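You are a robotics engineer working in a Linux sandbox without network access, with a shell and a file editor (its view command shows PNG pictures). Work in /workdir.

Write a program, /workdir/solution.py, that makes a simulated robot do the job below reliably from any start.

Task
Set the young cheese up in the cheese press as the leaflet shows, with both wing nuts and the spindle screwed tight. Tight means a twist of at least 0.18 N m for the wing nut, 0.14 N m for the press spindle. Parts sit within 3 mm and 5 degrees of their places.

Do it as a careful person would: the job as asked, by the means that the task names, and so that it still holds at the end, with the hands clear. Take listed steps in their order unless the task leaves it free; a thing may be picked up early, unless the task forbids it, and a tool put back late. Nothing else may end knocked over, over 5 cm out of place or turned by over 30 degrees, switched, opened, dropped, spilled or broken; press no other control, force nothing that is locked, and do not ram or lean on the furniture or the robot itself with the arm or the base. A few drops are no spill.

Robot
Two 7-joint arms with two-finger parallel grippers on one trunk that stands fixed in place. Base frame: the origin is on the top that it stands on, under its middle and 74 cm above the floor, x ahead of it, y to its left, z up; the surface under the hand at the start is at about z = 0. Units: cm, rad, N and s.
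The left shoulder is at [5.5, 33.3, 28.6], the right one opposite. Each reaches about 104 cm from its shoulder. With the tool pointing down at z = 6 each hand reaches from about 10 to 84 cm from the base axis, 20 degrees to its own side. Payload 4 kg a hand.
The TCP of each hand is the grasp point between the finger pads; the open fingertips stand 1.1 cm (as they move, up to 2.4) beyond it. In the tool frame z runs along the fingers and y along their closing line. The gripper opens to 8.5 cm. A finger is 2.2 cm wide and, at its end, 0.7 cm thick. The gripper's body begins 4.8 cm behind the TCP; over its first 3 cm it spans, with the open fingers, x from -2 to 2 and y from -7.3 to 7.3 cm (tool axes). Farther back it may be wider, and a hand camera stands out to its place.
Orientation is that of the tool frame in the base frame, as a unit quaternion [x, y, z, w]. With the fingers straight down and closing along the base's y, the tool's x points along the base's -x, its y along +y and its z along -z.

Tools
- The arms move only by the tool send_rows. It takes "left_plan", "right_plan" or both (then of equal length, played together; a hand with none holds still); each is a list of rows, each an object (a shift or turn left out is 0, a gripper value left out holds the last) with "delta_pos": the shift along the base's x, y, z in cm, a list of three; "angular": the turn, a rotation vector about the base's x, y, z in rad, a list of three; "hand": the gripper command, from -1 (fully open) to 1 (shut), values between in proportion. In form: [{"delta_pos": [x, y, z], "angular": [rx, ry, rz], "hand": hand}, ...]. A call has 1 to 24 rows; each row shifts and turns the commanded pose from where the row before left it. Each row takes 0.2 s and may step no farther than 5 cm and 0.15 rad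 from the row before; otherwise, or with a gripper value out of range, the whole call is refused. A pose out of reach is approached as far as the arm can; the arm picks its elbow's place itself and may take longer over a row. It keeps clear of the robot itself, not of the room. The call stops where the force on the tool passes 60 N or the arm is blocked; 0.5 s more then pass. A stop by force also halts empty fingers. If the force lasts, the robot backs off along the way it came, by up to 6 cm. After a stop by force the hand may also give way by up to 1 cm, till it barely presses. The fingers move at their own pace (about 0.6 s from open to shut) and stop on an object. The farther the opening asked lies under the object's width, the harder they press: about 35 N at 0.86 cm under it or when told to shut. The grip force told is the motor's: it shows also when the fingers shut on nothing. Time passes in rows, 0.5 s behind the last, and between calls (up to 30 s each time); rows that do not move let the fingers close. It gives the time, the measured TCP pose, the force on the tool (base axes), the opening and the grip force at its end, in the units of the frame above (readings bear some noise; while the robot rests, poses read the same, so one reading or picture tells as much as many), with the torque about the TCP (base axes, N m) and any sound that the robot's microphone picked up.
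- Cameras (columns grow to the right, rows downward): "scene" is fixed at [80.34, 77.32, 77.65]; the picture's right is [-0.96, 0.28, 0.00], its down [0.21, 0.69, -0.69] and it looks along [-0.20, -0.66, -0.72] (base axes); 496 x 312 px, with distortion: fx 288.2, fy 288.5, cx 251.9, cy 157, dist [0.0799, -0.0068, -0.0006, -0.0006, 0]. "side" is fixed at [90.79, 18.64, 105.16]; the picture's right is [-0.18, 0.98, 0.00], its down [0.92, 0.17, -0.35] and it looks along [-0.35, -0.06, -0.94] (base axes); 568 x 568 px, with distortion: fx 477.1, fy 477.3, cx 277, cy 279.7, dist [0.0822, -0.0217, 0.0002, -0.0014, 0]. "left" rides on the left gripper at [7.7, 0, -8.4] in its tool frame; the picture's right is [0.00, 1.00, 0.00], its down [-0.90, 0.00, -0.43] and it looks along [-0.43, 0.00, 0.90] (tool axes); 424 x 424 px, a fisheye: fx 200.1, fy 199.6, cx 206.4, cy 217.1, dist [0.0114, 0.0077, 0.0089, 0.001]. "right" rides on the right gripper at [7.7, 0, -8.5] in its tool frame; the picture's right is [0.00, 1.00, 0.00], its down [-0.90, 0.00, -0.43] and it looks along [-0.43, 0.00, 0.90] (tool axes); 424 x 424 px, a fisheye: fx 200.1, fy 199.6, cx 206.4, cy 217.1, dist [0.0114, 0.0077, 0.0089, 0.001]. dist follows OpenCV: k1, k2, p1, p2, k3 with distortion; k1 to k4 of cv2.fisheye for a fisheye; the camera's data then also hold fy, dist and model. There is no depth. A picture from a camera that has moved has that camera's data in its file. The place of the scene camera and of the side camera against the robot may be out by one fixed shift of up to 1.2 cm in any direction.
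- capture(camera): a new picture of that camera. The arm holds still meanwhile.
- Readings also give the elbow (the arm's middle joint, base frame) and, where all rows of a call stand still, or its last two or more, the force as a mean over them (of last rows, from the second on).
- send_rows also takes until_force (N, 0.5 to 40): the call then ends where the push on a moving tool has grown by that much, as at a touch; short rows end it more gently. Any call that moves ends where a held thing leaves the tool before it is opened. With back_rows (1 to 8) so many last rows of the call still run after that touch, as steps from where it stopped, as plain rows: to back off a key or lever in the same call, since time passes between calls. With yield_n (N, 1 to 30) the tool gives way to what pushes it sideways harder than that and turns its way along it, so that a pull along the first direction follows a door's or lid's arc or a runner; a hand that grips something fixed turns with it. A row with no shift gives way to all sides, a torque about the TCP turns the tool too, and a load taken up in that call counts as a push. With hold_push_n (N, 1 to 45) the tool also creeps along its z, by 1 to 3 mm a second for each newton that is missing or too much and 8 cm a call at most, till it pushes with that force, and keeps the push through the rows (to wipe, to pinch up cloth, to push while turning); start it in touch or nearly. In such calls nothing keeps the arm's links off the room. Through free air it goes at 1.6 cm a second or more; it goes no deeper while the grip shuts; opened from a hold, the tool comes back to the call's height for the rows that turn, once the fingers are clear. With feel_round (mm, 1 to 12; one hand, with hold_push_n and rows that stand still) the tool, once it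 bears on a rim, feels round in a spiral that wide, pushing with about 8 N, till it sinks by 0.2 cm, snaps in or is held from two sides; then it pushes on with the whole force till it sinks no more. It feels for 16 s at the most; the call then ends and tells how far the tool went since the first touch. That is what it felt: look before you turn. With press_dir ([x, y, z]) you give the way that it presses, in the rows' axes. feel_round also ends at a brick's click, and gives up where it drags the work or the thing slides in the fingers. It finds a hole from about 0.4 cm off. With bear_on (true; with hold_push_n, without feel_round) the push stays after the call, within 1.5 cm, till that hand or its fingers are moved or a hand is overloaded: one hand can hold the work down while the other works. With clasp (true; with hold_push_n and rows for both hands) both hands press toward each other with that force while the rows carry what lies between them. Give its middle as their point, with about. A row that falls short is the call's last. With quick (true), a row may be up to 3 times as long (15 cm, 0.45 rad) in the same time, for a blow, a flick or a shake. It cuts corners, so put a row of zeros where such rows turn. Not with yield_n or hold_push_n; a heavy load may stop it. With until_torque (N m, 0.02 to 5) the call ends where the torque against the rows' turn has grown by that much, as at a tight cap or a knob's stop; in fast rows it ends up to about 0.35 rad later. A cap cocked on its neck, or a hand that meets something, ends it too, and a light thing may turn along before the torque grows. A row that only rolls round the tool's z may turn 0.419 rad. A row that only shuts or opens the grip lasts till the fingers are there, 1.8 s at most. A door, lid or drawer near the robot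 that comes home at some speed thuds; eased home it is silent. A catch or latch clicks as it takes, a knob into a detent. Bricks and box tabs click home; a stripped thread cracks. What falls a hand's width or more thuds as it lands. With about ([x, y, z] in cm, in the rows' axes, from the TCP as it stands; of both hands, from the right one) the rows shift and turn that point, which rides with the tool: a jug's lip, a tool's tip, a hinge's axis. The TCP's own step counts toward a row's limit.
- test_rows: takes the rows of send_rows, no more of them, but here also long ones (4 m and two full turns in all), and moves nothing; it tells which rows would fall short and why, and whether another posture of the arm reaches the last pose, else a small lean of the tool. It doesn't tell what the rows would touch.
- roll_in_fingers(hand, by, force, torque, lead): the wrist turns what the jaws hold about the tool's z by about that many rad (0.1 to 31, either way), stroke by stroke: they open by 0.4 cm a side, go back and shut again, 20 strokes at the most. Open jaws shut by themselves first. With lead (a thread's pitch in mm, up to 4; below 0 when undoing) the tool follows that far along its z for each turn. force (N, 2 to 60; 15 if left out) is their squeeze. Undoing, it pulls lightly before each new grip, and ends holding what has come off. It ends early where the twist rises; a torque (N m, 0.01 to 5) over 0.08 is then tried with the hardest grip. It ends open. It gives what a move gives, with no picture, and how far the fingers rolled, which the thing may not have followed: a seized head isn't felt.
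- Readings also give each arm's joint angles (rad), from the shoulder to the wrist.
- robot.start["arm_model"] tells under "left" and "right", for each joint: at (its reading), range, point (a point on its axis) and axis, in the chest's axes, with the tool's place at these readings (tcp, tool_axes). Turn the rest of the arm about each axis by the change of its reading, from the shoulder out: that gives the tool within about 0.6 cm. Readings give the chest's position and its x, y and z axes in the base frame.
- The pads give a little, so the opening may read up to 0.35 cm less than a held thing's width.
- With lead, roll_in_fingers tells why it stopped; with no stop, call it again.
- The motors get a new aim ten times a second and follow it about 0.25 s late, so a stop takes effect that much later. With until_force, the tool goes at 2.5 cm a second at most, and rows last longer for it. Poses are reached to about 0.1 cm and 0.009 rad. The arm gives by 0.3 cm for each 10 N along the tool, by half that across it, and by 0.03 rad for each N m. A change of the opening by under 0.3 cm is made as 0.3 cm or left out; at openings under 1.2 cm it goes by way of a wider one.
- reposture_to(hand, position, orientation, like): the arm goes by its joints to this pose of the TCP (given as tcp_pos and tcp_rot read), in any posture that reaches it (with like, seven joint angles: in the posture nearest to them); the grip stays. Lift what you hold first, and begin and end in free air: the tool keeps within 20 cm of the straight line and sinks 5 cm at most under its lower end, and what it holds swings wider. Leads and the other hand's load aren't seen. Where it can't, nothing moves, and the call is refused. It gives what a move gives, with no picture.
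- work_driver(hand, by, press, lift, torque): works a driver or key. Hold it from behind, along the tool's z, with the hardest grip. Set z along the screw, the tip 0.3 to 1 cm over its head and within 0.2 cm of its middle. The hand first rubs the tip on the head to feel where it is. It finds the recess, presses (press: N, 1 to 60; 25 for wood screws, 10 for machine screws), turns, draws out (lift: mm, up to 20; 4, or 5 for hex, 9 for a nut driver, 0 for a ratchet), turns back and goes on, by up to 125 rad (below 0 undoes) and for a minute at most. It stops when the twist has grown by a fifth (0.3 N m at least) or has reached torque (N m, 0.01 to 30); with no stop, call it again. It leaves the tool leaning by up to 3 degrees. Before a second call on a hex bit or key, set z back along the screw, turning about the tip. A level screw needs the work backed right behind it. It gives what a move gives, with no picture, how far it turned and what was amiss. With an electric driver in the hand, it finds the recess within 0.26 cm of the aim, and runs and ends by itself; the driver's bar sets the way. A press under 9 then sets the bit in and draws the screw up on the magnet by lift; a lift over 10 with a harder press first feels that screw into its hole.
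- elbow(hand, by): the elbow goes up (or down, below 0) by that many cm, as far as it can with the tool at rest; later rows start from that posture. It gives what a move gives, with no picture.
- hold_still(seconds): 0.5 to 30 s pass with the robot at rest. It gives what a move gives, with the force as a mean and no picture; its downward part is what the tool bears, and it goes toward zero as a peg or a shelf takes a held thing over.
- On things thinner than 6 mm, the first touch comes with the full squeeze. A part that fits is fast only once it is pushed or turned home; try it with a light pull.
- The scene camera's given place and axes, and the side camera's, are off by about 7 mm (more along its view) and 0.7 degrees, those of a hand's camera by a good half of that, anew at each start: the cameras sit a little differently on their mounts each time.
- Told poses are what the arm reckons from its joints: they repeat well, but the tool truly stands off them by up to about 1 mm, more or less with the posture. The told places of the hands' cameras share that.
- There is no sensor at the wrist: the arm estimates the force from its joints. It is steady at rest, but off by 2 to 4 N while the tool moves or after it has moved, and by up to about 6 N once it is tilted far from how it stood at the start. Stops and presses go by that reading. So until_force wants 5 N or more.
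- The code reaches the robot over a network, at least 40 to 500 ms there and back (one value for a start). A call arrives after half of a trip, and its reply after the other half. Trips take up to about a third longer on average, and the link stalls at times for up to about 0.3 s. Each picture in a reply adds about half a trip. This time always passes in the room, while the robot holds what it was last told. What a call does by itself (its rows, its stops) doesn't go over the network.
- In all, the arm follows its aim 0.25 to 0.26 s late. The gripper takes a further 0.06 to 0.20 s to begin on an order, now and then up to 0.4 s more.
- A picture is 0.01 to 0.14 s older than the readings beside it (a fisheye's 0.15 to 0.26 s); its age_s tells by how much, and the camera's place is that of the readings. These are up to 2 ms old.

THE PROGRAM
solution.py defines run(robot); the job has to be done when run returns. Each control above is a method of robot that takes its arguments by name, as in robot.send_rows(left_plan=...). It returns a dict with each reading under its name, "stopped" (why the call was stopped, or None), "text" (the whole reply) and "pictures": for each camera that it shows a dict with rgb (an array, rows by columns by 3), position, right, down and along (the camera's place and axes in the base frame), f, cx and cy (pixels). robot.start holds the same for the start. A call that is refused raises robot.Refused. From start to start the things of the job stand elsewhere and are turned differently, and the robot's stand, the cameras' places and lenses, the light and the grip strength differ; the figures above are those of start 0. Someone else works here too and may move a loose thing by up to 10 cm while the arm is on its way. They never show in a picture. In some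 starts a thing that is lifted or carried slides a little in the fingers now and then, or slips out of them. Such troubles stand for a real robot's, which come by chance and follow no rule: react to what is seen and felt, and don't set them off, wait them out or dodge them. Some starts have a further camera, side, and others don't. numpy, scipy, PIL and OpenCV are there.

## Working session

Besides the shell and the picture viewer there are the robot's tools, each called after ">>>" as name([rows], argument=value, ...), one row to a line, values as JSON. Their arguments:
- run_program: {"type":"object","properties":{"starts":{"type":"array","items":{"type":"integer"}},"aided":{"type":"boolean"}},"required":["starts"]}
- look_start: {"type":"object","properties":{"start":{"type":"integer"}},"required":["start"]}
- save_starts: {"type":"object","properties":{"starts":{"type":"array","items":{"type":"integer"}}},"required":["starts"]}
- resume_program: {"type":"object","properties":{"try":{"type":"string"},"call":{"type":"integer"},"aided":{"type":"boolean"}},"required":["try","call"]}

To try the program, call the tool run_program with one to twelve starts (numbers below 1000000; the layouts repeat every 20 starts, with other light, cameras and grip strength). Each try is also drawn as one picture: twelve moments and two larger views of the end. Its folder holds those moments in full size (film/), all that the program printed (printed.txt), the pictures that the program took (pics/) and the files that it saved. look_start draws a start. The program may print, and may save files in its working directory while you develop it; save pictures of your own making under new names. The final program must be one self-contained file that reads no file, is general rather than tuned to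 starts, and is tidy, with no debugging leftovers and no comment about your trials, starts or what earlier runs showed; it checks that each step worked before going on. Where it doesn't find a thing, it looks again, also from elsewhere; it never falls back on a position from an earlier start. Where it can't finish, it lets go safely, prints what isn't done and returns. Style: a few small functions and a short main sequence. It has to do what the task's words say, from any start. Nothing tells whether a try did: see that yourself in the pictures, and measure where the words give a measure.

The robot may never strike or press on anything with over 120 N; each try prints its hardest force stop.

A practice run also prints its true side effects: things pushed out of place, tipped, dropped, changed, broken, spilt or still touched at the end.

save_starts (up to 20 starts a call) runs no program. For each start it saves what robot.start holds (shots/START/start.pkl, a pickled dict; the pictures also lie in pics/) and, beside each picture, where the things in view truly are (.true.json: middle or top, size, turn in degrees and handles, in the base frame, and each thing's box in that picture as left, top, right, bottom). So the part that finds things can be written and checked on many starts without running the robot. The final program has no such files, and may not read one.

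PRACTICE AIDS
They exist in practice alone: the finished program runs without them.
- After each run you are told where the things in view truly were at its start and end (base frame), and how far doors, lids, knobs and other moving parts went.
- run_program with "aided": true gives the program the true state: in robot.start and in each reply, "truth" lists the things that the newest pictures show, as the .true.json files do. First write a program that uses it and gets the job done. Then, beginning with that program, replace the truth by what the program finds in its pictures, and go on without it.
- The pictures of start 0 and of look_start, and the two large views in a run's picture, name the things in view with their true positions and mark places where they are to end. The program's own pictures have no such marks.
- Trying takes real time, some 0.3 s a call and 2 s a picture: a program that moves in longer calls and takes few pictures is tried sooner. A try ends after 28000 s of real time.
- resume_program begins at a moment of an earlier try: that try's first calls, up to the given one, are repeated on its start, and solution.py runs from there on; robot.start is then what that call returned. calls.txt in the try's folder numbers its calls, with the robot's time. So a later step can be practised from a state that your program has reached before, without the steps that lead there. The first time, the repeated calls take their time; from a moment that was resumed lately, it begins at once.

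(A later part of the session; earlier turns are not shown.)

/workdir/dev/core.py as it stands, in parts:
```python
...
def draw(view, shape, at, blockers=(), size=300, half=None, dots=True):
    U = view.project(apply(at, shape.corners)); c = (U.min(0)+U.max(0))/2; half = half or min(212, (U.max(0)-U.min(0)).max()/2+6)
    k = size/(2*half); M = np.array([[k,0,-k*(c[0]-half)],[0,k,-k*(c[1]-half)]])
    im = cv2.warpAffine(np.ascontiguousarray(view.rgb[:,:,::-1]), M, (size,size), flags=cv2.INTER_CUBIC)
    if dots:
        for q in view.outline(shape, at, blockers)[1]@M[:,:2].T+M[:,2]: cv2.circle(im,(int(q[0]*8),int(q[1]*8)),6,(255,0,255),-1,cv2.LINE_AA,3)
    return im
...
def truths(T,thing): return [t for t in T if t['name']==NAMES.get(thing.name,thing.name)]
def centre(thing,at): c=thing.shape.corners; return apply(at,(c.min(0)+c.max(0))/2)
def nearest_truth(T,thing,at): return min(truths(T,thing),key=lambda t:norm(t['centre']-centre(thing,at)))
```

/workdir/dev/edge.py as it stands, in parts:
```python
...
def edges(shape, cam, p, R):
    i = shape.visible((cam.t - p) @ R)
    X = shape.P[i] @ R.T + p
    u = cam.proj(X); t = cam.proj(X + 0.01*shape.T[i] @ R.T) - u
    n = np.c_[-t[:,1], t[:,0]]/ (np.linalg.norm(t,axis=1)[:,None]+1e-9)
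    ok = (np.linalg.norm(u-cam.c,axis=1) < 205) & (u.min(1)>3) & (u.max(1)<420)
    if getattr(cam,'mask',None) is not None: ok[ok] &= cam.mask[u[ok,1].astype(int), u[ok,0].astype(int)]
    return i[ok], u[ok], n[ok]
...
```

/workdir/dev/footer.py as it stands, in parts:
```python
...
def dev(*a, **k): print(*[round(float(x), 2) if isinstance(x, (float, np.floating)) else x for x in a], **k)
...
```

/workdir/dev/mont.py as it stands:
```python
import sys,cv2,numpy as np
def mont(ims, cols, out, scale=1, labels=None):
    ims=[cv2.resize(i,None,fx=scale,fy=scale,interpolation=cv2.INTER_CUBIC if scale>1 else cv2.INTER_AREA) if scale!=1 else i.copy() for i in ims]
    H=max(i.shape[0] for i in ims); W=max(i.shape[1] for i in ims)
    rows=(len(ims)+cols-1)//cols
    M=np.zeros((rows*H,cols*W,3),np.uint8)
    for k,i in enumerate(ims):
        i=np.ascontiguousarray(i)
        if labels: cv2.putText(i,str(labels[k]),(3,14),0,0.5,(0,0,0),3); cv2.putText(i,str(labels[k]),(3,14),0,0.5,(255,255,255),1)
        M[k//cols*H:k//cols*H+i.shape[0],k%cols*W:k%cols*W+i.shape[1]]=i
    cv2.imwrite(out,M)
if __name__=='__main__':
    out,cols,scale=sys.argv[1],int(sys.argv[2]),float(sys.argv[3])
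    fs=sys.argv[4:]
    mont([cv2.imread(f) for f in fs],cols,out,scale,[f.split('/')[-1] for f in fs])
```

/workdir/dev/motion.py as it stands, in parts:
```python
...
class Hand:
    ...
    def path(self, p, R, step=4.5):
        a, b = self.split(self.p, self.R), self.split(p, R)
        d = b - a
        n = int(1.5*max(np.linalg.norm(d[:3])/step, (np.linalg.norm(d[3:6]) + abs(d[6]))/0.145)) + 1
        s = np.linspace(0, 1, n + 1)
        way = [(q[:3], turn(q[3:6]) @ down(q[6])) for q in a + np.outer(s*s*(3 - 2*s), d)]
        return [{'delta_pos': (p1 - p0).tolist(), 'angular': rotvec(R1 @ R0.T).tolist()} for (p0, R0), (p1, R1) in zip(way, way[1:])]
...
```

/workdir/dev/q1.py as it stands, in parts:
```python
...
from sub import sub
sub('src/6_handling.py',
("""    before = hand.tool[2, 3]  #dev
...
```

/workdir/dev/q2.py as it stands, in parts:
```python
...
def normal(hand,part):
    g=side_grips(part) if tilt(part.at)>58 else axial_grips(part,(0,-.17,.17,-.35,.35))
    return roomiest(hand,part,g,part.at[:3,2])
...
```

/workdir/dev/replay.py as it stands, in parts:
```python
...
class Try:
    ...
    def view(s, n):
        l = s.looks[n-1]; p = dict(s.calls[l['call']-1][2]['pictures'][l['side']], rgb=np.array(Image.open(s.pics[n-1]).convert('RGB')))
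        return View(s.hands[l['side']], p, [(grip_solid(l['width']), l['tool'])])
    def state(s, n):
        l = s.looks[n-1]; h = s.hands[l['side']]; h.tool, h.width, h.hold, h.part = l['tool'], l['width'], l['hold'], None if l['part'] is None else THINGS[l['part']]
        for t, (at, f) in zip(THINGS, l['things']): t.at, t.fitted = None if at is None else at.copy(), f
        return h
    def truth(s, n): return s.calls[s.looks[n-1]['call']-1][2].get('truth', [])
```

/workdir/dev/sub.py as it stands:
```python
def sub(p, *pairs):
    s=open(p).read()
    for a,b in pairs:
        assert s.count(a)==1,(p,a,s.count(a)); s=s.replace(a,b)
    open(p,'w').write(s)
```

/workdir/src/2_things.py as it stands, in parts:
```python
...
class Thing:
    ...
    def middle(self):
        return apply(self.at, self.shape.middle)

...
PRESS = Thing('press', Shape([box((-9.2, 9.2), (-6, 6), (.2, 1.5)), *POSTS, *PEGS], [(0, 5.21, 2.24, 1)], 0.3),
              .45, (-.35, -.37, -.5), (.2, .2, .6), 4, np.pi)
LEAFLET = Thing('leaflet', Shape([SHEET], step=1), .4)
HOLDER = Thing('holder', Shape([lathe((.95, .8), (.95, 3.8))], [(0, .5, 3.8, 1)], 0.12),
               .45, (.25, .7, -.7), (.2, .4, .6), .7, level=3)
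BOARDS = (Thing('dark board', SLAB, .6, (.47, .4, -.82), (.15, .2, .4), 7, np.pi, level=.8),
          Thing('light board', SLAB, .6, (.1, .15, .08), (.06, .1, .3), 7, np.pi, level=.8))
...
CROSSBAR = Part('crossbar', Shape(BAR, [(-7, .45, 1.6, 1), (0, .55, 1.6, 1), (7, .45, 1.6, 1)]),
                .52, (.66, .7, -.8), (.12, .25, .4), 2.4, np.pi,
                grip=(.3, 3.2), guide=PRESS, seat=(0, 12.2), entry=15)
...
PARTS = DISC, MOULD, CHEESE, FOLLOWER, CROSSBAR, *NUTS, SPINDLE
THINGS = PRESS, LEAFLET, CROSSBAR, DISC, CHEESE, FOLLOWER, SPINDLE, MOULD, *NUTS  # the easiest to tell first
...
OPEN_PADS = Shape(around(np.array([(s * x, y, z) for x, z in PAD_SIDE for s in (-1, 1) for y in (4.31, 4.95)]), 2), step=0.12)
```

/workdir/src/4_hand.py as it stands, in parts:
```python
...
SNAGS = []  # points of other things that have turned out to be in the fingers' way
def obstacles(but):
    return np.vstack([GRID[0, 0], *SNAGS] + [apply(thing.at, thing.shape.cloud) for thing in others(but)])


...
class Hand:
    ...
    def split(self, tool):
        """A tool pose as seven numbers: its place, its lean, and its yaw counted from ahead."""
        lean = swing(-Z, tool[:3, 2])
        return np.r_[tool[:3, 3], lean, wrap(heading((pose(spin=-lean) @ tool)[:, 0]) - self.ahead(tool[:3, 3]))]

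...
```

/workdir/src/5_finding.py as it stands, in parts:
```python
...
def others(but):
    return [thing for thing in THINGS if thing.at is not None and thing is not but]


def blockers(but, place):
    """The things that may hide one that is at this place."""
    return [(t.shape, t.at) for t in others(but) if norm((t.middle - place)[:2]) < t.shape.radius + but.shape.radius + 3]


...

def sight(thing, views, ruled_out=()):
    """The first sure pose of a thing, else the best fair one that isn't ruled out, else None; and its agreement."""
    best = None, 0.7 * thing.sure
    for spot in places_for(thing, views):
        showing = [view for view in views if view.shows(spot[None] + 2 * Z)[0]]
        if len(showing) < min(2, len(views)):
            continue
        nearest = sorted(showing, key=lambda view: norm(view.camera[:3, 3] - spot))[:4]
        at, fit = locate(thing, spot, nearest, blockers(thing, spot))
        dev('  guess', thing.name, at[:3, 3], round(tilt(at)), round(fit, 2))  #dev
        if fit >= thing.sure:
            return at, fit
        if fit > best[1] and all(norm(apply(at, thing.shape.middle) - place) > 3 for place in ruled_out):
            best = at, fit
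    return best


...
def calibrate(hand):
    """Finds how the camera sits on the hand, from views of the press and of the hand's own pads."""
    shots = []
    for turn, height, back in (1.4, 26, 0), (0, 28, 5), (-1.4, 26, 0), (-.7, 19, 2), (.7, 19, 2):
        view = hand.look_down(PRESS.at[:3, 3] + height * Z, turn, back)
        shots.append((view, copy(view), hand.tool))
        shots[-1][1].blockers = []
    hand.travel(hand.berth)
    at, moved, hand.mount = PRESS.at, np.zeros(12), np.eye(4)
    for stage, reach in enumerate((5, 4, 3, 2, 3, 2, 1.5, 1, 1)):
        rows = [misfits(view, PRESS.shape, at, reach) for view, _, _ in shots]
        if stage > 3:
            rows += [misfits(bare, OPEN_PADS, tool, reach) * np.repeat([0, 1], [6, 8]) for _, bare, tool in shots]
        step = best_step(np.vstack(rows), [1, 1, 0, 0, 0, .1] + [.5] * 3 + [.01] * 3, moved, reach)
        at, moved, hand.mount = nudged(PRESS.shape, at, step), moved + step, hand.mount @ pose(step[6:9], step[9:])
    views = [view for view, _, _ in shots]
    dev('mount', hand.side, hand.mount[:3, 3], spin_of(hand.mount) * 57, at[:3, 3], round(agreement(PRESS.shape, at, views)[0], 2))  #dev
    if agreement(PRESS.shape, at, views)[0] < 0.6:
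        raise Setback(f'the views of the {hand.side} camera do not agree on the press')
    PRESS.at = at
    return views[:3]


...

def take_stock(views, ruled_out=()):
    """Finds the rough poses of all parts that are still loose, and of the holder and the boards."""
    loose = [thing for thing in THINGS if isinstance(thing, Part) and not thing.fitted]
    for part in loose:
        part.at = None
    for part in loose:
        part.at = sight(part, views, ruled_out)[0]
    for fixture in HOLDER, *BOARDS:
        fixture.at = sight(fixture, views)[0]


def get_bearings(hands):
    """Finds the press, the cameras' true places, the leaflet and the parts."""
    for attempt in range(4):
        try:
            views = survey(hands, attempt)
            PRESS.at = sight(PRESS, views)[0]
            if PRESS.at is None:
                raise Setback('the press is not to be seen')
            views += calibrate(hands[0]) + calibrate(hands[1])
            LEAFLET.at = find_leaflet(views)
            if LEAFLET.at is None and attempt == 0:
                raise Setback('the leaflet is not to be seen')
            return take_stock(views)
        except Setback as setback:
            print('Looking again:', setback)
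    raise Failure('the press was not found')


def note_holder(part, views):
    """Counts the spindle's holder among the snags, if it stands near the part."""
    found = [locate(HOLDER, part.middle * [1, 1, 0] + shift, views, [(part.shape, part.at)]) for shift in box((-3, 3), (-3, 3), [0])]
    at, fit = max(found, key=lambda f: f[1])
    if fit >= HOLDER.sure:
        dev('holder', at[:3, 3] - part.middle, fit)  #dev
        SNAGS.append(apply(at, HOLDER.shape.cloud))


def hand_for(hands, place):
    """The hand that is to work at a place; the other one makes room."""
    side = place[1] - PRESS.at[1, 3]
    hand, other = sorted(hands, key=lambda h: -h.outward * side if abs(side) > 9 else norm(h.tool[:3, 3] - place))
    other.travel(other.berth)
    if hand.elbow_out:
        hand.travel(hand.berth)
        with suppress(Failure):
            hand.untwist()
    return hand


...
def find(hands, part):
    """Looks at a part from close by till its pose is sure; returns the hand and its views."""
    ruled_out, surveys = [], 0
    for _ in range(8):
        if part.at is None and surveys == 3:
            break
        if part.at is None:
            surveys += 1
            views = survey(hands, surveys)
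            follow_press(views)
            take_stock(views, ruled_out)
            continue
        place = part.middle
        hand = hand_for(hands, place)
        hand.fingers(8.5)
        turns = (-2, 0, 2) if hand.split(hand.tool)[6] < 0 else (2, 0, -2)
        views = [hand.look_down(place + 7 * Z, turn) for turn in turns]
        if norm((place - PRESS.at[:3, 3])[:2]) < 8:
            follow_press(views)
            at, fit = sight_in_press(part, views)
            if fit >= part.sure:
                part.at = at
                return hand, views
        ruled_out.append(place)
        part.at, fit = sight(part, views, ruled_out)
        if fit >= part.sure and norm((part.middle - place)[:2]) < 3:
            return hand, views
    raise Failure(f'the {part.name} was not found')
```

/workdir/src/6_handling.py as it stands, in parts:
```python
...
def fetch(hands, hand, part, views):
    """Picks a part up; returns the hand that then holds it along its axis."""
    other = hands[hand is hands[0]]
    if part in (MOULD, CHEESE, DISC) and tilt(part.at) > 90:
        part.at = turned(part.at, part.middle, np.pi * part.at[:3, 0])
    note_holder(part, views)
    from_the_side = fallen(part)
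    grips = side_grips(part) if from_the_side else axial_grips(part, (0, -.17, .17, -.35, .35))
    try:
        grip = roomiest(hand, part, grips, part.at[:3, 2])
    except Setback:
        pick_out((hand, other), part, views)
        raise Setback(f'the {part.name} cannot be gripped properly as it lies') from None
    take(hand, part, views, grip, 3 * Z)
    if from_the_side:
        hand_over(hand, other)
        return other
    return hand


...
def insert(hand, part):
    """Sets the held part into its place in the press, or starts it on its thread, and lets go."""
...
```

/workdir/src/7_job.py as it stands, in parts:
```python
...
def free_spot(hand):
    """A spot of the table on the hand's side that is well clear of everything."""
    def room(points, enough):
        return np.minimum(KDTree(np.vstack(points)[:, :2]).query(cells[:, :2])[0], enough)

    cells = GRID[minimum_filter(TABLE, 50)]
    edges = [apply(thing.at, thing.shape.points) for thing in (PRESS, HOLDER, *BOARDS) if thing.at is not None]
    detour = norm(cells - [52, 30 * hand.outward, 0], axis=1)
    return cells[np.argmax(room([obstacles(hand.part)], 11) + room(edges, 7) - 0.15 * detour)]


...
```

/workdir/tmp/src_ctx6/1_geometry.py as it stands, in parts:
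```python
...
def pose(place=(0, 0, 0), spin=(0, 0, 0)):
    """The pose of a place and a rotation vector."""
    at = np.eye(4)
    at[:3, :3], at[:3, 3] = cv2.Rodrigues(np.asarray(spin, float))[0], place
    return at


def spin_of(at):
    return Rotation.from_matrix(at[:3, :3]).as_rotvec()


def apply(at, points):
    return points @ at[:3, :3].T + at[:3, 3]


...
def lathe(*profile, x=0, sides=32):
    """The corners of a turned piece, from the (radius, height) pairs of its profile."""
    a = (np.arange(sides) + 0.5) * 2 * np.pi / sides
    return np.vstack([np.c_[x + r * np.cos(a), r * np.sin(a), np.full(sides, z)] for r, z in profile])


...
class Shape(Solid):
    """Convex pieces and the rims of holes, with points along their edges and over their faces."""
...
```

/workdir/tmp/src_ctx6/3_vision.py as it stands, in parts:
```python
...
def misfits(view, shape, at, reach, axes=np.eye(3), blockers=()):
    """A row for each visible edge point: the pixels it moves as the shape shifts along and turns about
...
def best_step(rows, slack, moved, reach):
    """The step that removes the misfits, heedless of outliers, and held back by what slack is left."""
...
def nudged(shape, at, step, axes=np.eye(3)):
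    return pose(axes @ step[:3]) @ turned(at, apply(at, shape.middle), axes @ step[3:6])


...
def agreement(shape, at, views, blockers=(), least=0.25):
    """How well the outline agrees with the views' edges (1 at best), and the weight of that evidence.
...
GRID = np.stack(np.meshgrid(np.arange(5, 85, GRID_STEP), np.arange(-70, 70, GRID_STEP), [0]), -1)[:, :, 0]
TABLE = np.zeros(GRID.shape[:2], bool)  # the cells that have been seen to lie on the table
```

View /workdir/tmp/p1.png

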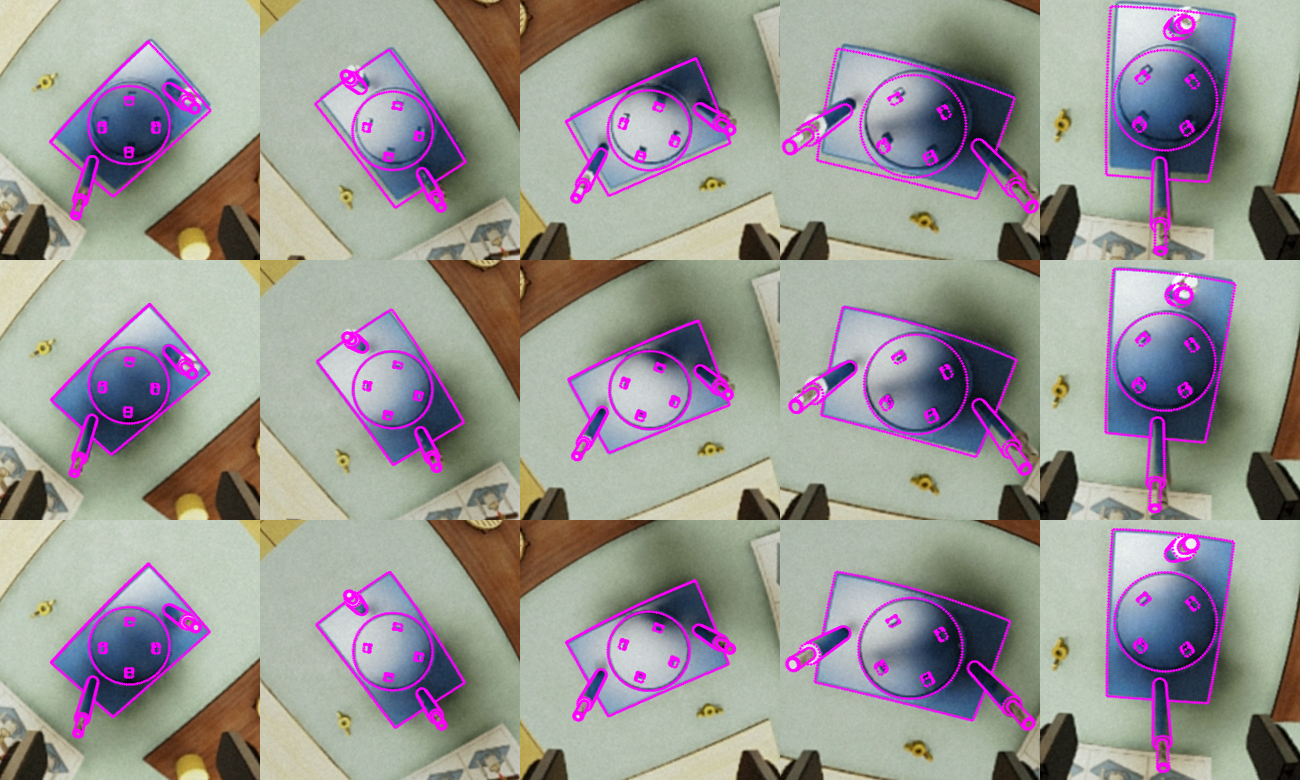

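```bash
cd /workdir; export OMP_NUM_THREADS=1; cat > dev/r8.py <<'E'
import sys; sys.path.insert(0,'dev')
from replay import *
def fit(hand,shots,at,sched,first):
    moved, hand.mount = np.zeros(12), np.eye(4)
    for stage, reach in enumerate(sched):
        rows = [misfits(view, PRESS.shape, at, reach) for view, _, _ in shots]
        if stage >= first:
            rows += [misfits(bare, OPEN_PADS, tool, reach) * np.repeat([0, 1], [6, 8]) for _, bare, tool in shots]
        step = best_step(np.vstack(rows), [1, 1, 0, 0, 0, .1] + [.5] * 3 + [.01] * 3, moved, reach)
        at, moved, hand.mount = nudged(PRESS.shape, at, step), moved + step, hand.mount @ pose(step[6:9], step[9:])
    return agreement(PRESS.shape, at, [s[0] for s in shots])[0], agreement(OPEN_PADS, shots[0][2], [shots[0][1]])[0], np.mean([agreement(OPEN_PADS, s[2], [s[1]])[0] for s in shots])
S=[((5,4,3,2,3,2,1.5,1,1),4),((6,6,5,5,4,4,3,3,2,2,4,3,2,1.5,1,1),10)]
rng=np.random.default_rng(0); R=[[],[]]
for r in sys.argv[1:]:
    T=Try(r)
    for side,ns in ('left',range(9,14)),('right',range(14,19)):
        if T.looks[ns[0]-1]['side']!=side: continue
        h=T.state(ns[0]); good=h.mount.copy(); shots=[]
        for n in ns:
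            v=T.view(n); b=copy(v); b.blockers=[]; shots.append((v,b,T.looks[n-1]['tool']))
        for k in range(2):
            at=pose([*rng.normal(size=2)*.6*k,0])@PRESS.at@pose(spin=rng.normal()*.02*k*Z)
            for j,s in enumerate(S):
                f=fit(h,shots,at,*s); R[j].append((*f,norm((h.mount-good)[:3,3])))
for j in 0,1:
    A=np.array(R[j]); bad=A[:,3]>.2; print(len(A),'bad',A[bad].round(2).tolist(),'good min',A[~bad].min(0),'max err',A[~bad,3].max())
E
time python3 dev/r8.py $(ls runs | grep -E "^02[58]")
```

```text
78 bad [[0.58, 0.07, 0.04, 1.56], [0.65, 0.25, 0.25, 0.96], [0.74, 0.58, 0.5, 0.3], [0.7, 0.35, 0.43, 0.56], [0.64, 0.5, 0.5, 0.6], [0.68, 0.46, 0.47, 0.61], [0.71, 0.28, 0.32, 0.4], [0.57, 0.04, 0.1, 1.05], [0.65, 0.48, 0.49, 0.76], [0.59, 0.09, 0.15, 1.3], [0.68, 0.43, 0.44, 0.53], [0.62, 0.08, 0.11, 0.82], [0.59, 0.13, 0.15, 1.23], [0.21, 0.06, 0.15, 1.77], [0.35, 0.1, 0.13, 1.31]] good min [0.7  0.31 0.58 0.  ] max err 0.10484422065795966
78 bad [[0.66, 0.33, 0.39, 0.58]] good min [0.7  0.24 0.58 0.  ] max err 0.05824389864345166
real	1m1.318s
user	1m0.845s
sys	0m0.233s
```

```bash
cd /workdir; export OMP_NUM_THREADS=1; python3 - <<'E'
s=open('dev/r8.py').read()
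a=s.index('S=['); b=s.index('\n',a)
s=s[:a]+"S=[((*np.geomspace(8,1.5,20),3,2,1.5,1,1),20),((*np.geomspace(8,1.5,20),4,3,3,2,2,1.5,1,1),20)]"+s[b:]
s=s.replace("for k in range(2):","for k in (0,1,1.3):")
open('dev/r8.py','w').write(s)
E
time python3 dev/r8.py $(ls runs | grep -E "^02[58]")
```

```text
117 bad [[0.55, 0.27, 0.28, 1.26]] good min [0.7  0.34 0.59 0.  ] max err 0.06035206412247329
117 bad [[0.66, 0.42, 0.42, 0.68]] good min [0.7  0.24 0.58 0.  ] max err 0.059625883654138186
real	2m57.983s
user	2m56.901s
sys	0m0.252s
```

```bash
cd /workdir; export OMP_NUM_THREADS=1; cat > dev/r9.py <<'E'
import sys; sys.path.insert(0,'dev')
from replay import *
ims=[]; BOSS=Shape([lathe((1.6,0),(1.6,1.6))])
for a in sys.argv[1:]:
    r,n=a.split(':'); T=Try(r); T.state(int(n)); print(a,[t['tilt'] for t in truths(T.truth(int(n)),CROSSBAR)])
    ims.append(draw(T.view(int(n)),BOSS,CROSSBAR.at,size=300,half=32,dots=False))
T=Try('028_start61'); im2=[]
for n in (101,102,103):
    v=T.view(n); im2.append(draw(v,BOSS,pose([41.6,21.2,2]),size=300,half=100,dots=False))
T=Try('028_start71')
for n in (84,85):
    v=T.view(n); im2.append(draw(v,BOSS,pose([50.8,20.9,2]),size=300,half=100,dots=False))
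cv2.imwrite('tmp/p1.png',np.vstack([np.hstack(ims),np.hstack(im2)]))
E
grep -a "guess crossbar" runs/028_start61/dev.txt runs/028_start71/dev.txt | grep -a "\]\[" | cut -c1-120
```

```text
runs/028_start61/dev.txt:[449/100][452/101][455/102]  guess crossbar [59.67 43.09  0.77] 1 0.63
runs/028_start61/dev.txt:[476/106][479/107][482/108]  guess crossbar [48.51 25.15  1.61] 6 0.68
runs/028_start61/dev.txt:[505/112][508/113][511/114]  guess crossbar [41.77 21.33  1.52] 9 0.33
runs/028_start61/dev.txt:[518/115][521/116][524/117]  guess crossbar [53.16 -3.64 -0.4 ] 12 0.31
runs/028_start61/dev.txt:[559/126][562/127][565/128]  guess crossbar [41.81 21.05  1.47] 8 0.4
runs/028_start61/dev.txt:[627/145][630/146][633/147]  guess crossbar [40.95 -5.26 -0.73] 9 0.3
runs/028_start71/dev.txt:[372/78][375/79][378/80]  guess crossbar [58.05 41.07  0.72] 3 0.66
runs/028_start71/dev.txt:[399/84][402/85][405/86]  guess crossbar [51.01 20.83  0.83] 10 0.45
```

```bash
cd /workdir; export OMP_NUM_THREADS=1; sed -i 's/(101,102,103)/(112,113,114)/' dev/r9.py; python3 dev/r9.py 027_start61:66 027_start61:80 027_start61:82 028_start61:104 028_start61:105
```

```text
027_start61:66 [0]
027_start61:80 [180]
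027_start61:82 [180]
028_start61:104 [0]
028_start61:105 [0]
```

View /workdir/tmp/p1.png

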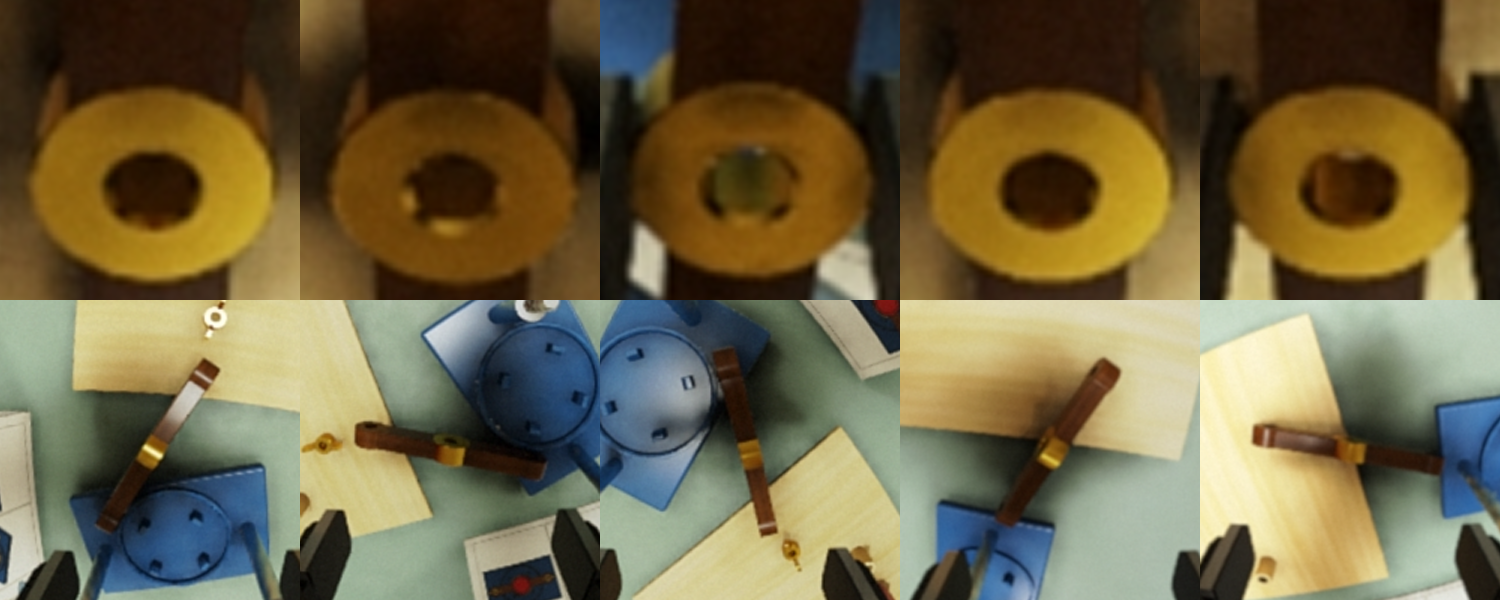

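```bash
cd /workdir; export OMP_NUM_THREADS=1; python3 - <<'E'
import sys; sys.path.insert(0,'dev')
from sub import sub
sub('src/2_things.py',
("""HOLDER = Thing('holder', Shape([lathe((.95, .8), (.95, 3.8))], [(0, .5, 3.8, 1)], 0.12),
               .45, (.25, .7, -.7), (.2, .4, .6), .7, level=3)
""","""HOLDER = Thing('holder', Shape([lathe((.95, .8), (.95, 3.8))], [(0, .5, 3.8, 1)], 0.12), .15)
"""))
sub('src/4_hand.py',
("""    return np.vstack([GRID[0, 0], *SNAGS] + [apply(thing.at, thing.shape.cloud) for thing in others(but)])
""","""    things = others(but) + [HOLDER] * (HOLDER.at is not None)
    return np.vstack([GRID[0, 0], *SNAGS] + [apply(thing.at, thing.shape.cloud) for thing in things])
"""))
s=open('src/5_finding.py').read()
a=s.index('def note_holder'); b=s.index('def hand_for'); open('src/5_finding.py','w').write(s[:a]+s[b:])
sub('src/5_finding.py',
('''    best = None, 0.7 * thing.sure
''','''    best = None, 0.7 * thing.sure
'''),
("        if fit >= thing.sure:\n            return at, fit\n","        if fit >= enough(thing, ruled_out):\n            return at, fit\n"),
("def sight(thing,",'''def enough(thing, ruled_out):
    """The agreement at which a thing counts as seen; a little less for each place that has been searched in vain."""
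    return thing.sure * 0.97 ** len(ruled_out)


def sight(thing,'''),
("for stage, reach in enumerate((5, 4, 3, 2, 3, 2, 1.5, 1, 1)):","for stage, reach in enumerate((*np.geomspace(8, 1.5, 20), 3, 2, 1.5, 1, 1)):"),
("if stage > 3:","if stage >= 20:"),
("""    dev('mount', hand.side, hand.mount[:3, 3], spin_of(hand.mount) * 57, at[:3, 3], round(agreement(PRESS.shape, at, views)[0], 2))  #dev
    if agreement(PRESS.shape, at, views)[0] < 0.6:
""","""    on_pads = np.mean([agreement(OPEN_PADS, tool, [bare])[0] for _, bare, tool in shots])
    dev('mount', hand.side, hand.mount[:3, 3], spin_of(hand.mount) * 57, at[:3, 3], on_pads, round(agreement(PRESS.shape, at, views)[0], 2))  #dev
    if agreement(PRESS.shape, at, views)[0] + on_pads < 1.12:
"""),
('''def take_stock(views, ruled_out=()):
    """Finds the rough poses of all parts that are still loose, and of the holder and the boards."""
    loose = [thing for thing in THINGS if isinstance(thing, Part) and not thing.fitted]
    for part in loose:
        part.at = None
    for part in loose:
        part.at = sight(part, views, ruled_out)[0]
    for fixture in HOLDER, *BOARDS:
        fixture.at = sight(fixture, views)[0]
''','''def find_holder(views):
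    """The pose of the spindle's holder, which stands near one end of the light board, or None."""
    places = [BOARDS[1].at @ pose(y * Y) for y in (-8.5, 8.5) if BOARDS[1].at is not None]
    found = [(agreement(HOLDER.shape, at, views, blockers(HOLDER, at[:3, 3]))[0], at) for at in places]
    dev('holder', [(round(f, 2), at[:2, 3]) for f, at in found])  #dev
    return max(found + [(HOLDER.sure, None)], key=lambda f: f[0])[1]


def take_stock(views):
    """Finds the rough poses of the parts that are still loose, the sure ones first; then the boards and the holder."""
    loose = [thing for thing in THINGS if isinstance(thing, Part) and not thing.fitted]
    for part in loose:
        part.at = None
    for part in loose:
        at, fit = sight(part, views)
        part.at = at if fit >= part.sure else None
    for thing in *(part for part in loose if part.at is None), *BOARDS:
        thing.at = sight(thing, views)[0]
    HOLDER.at = find_holder(views)
'''),
("""            take_stock(views, ruled_out)
            continue
""","""            take_stock(views)
            part.at = sight(part, views, ruled_out)[0]
            continue
"""),
("""        ruled_out.append(place)
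        part.at, fit = sight(part, views, ruled_out)
        if fit >= part.sure and norm((part.middle - place)[:2]) < 3:
""","""        ruled_out.append(place)
        part.at, fit = sight(part, views, ruled_out)
        if fit >= enough(part, ruled_out) and norm((part.middle - place)[:2]) < 3:
"""))
sub('src/6_handling.py',("    note_holder(part, views)\n",""))
sub('src/7_job.py',
("    cells = GRID[minimum_filter(TABLE, 50)]\n","    cells = GRID[minimum_filter(TABLE, 50) & (abs(norm((GRID - hand.shoulder)[..., :2], axis=2) - 46) < 11)]\n"),
("(PRESS, HOLDER, *BOARDS)","(PRESS, *BOARDS)"),
('''"""A spot of the table on the hand's side that is well clear of everything."""''','''"""A spot of the table in easy reach of the hand that is well clear of all things and edges."""'''))
E
cat > dev/r10.py <<'E'
import sys; sys.path.insert(0,'dev')
from replay import *
import core
last=[]; core.dev=lambda *a,**k:last.append(a)
for r in sys.argv[1:]:
    T=Try(r)
    if T.looks[13]['side']!='right': continue
    T.state(19); views=[T.view(n) for n in (1,2,3,4,5,6,7,8,9,10,11,14,15,16)]; tr=T.L['start']['truth']
    for b in BOARDS: b.at=None
    t0=time.time(); take_stock(views); bad=[]
    for p in PARTS:
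        e=99 if p.at is None else norm(centre(p,p.at)-nearest_truth(tr,p,p.at)['centre'])
        if e>.6: bad.append((p.name,round(e,1)))
    for b,nm in zip(BOARDS,('mould parts board','spindle parts board')):
        t=[t for t in tr if t['name']==nm][0]; e=99 if b.at is None else norm(b.middle[:2]-t['centre'][:2])
        if e>.4: bad.append((nm,e))
    y=np.radians(t['yaw']); true=np.array(t['centre'][:2])+8.5*np.array([-np.sin(y),np.cos(y)])
    print(r,round(time.time()-t0),bad,[float(f) for f,_ in last[-1][1]],None if HOLDER.at is None else HOLDER.at[:2,3]-true,[free_spot(h)[:2].round() for h in T.hands.values()],flush=True)
E
timeout 560 python3 dev/r10.py $(ls runs | grep -E "^02[358]") | sed 's/np.float64//g; s/array//g'
```

```text
023_start10 51 [] [0.05, 0.41] [-0.08 -0.01] [([54., 22.]), ([ 53., -51.])]
023_start11 37 [] [-0.11, 0.41] [-0.09  0.19] [([47., 28.]), ([ 54., -32.])]
023_start15 28 [('wing nut', (1.0))] [-0.06, 0.42] [-0.09  0.11] [([40., 43.]), ([ 48., -54.])]
023_start16 48 [] [0.05, 0.37] [-0.26 -0.06] [([57., 50.]), ([ 46., -51.])]
023_start17 55 [] [0.0, 0.38] [-0.07  0.13] [([56., 23.]), ([ 54., -36.])]
023_start19 26 [] [-0.09, 0.4] [0.09 0.02] [([49., 45.]), ([ 41., -37.])]
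023_start2 50 [] [0.01, 0.54] [-0.03 -0.13] [([59., 45.]), ([ 59., -14.])]
023_start5 28 [] [-0.01, 0.39] [0.09 0.01] [([53., 29.]), ([ 43., -29.])]
023_start7 120 [('wing nut', (13.5))] [0.0, 0.27] [-0.26 -0.1 ] [([59., 25.]), ([ 48., -36.])]
023_start8 26 [] [0.01, 0.32] [-0.19  0.12] [([38., 49.]), ([ 52., -51.])]
025_start12 74 [] [0.11, 0.36] [-0.11  0.2 ] [([52., 50.]), ([ 53., -34.])]
```

```bash
cd /workdir; export OMP_NUM_THREADS=1; uptime; ps aux --sort=-%cpu | head -4 | cut -c1-150; timeout 560 python3 dev/r10.py 025_start43 025_start44 028_start63 025_start41 025_start9 025_start18 028_start66 024_start13 024_start14 025_start40 | sed 's/np.float64//g; s/array//g'
```

```text
 09:22:29 up 19:44,  0 users,  load average: 0.79, 0.89, 0.59
USER       PID %CPU %MEM    VSZ   RSS TTY      STAT START   TIME COMMAND
root         1  0.3  0.3  66036 13776 ?        S<Ll Dec29   3:40 /process_api --firecracker-init --addr 0.0.0.0:2024 --max-ws-buffer-size 32768 --bloc
root      9187  0.2  0.0      0     0 ?        I    09:06   0:02 [kdamond.0]
025_start43 86 [] [-0.05, 0.31] [0.06 0.1 ] [([52., 45.]), ([ 49., -33.])]
025_start44 30 [] [0.0, 0.44] [-0.1  -0.05] [([56., 22.]), ([ 45., -36.])]
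028_start63 48 [('wing nut', (59.9))] [-0.0, 0.42] [-0.09 -0.02] [([51., 44.]), ([ 49., -33.])]
025_start41 27 [('spindle parts board', (1.4540062387623918))] [0.0, -0.05] None [([48., 37.]), ([ 58., -38.])]
025_start9 29 [] [-0.03, 0.37] [ 0.22 -0.07] [([54., 33.]), ([ 47., -32.])]
025_start18 29 [] [0.02, 0.42] [-0.13  0.02] [([57., 49.]), ([ 41., -50.])]
028_start66 25 [] [0.11, 0.46] [0.03 0.02] [([62., 45.]), ([ 60., -14.])]
024_start13 24 [] [-0.09, 0.45] [ 0.04 -0.26] [([39., 48.]), ([ 60., -51.])]
024_start14 22 [] [-0.02, 0.38] [-0.11 -0.01] [([59., 22.]), ([ 52., -30.])]
025_start40 20 [] [0.08, 0.57] [ 0.08 -0.1 ] [([61., 19.]), ([ 53., -26.])]
```

```bash
cd /workdir; export OMP_NUM_THREADS=1; sed -i "s/board', SLAB, .6,/board', SLAB, .75,/" src/2_things.py; cat > dev/r11.py <<'E'
import sys; sys.path.insert(0,'dev')
from replay import *
import core
last=[]; core.dev=lambda *a,**k:last.append(a)
for r in sys.argv[1:]:
    T=Try(r)
    if T.looks[13]['side']!='right': continue
    T.state(19); views=[T.view(n) for n in (1,2,3,4,5,6,7,8,9,10,11,14,15,16)]; tr=T.L['start']['truth']; out=[]
    for b,nm in zip(BOARDS,('mould parts board','spindle parts board')):
        b.at=None; last.clear(); b.at,f=sight(b,views); t=[t for t in tr if t['name']==nm][0]; out+=[len(last),round(f,2),round(norm(b.middle[:2]-t['centre'][:2]),1)]
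    print(r[4:],*out,find_holder(views) is not None,end=' | ',flush=True)
E
timeout 570 python3 dev/r11.py $(ls runs | grep -E "^02[34578]")
```

```text
start10 1 0.95 0.1 1 0.9 0.1 True | start11 1 0.94 0.1 1 0.91 0.2 True | start15 1 0.96 0.1 1 0.87 0.1 True | start16 1 0.94 0.3 1 0.91 0.3 True | start17 1 0.97 0.1 1 0.83 0.2 True | start19 1 0.97 0.1 1 0.93 0.1 True | start2 1 0.97 0.2 1 0.84 0.1 True | start5 1 0.96 0.2 1 0.87 0.1 True | start7 1 0.95 0.1 3 0.64 0.3 True | start8 1 0.96 0.1 1 0.93 0.2 True | Traceback (most recent call last):
  File "/workdir/dev/r11.py", line 10, in <module>
    b.at=None; last.clear(); b.at,f=sight(b,views); t=[t for t in tr if t['name']==nm][0]; out+=[len(last),round(f,2),round(norm(b.middle[:2]-t['centre'][:2]),1)]
                                                                                                                                 ^^^^^^^^
  File "/workdir/src/2_things.py", line 20, in middle
    return apply(self.at, self.shape.middle)
  File "/workdir/src/1_geometry.py", line 45, in apply
    return points @ at[:3, :3].T + at[:3, 3]
                    ~~^^^^^^^^
TypeError: 'NoneType' object is not subscriptable
```

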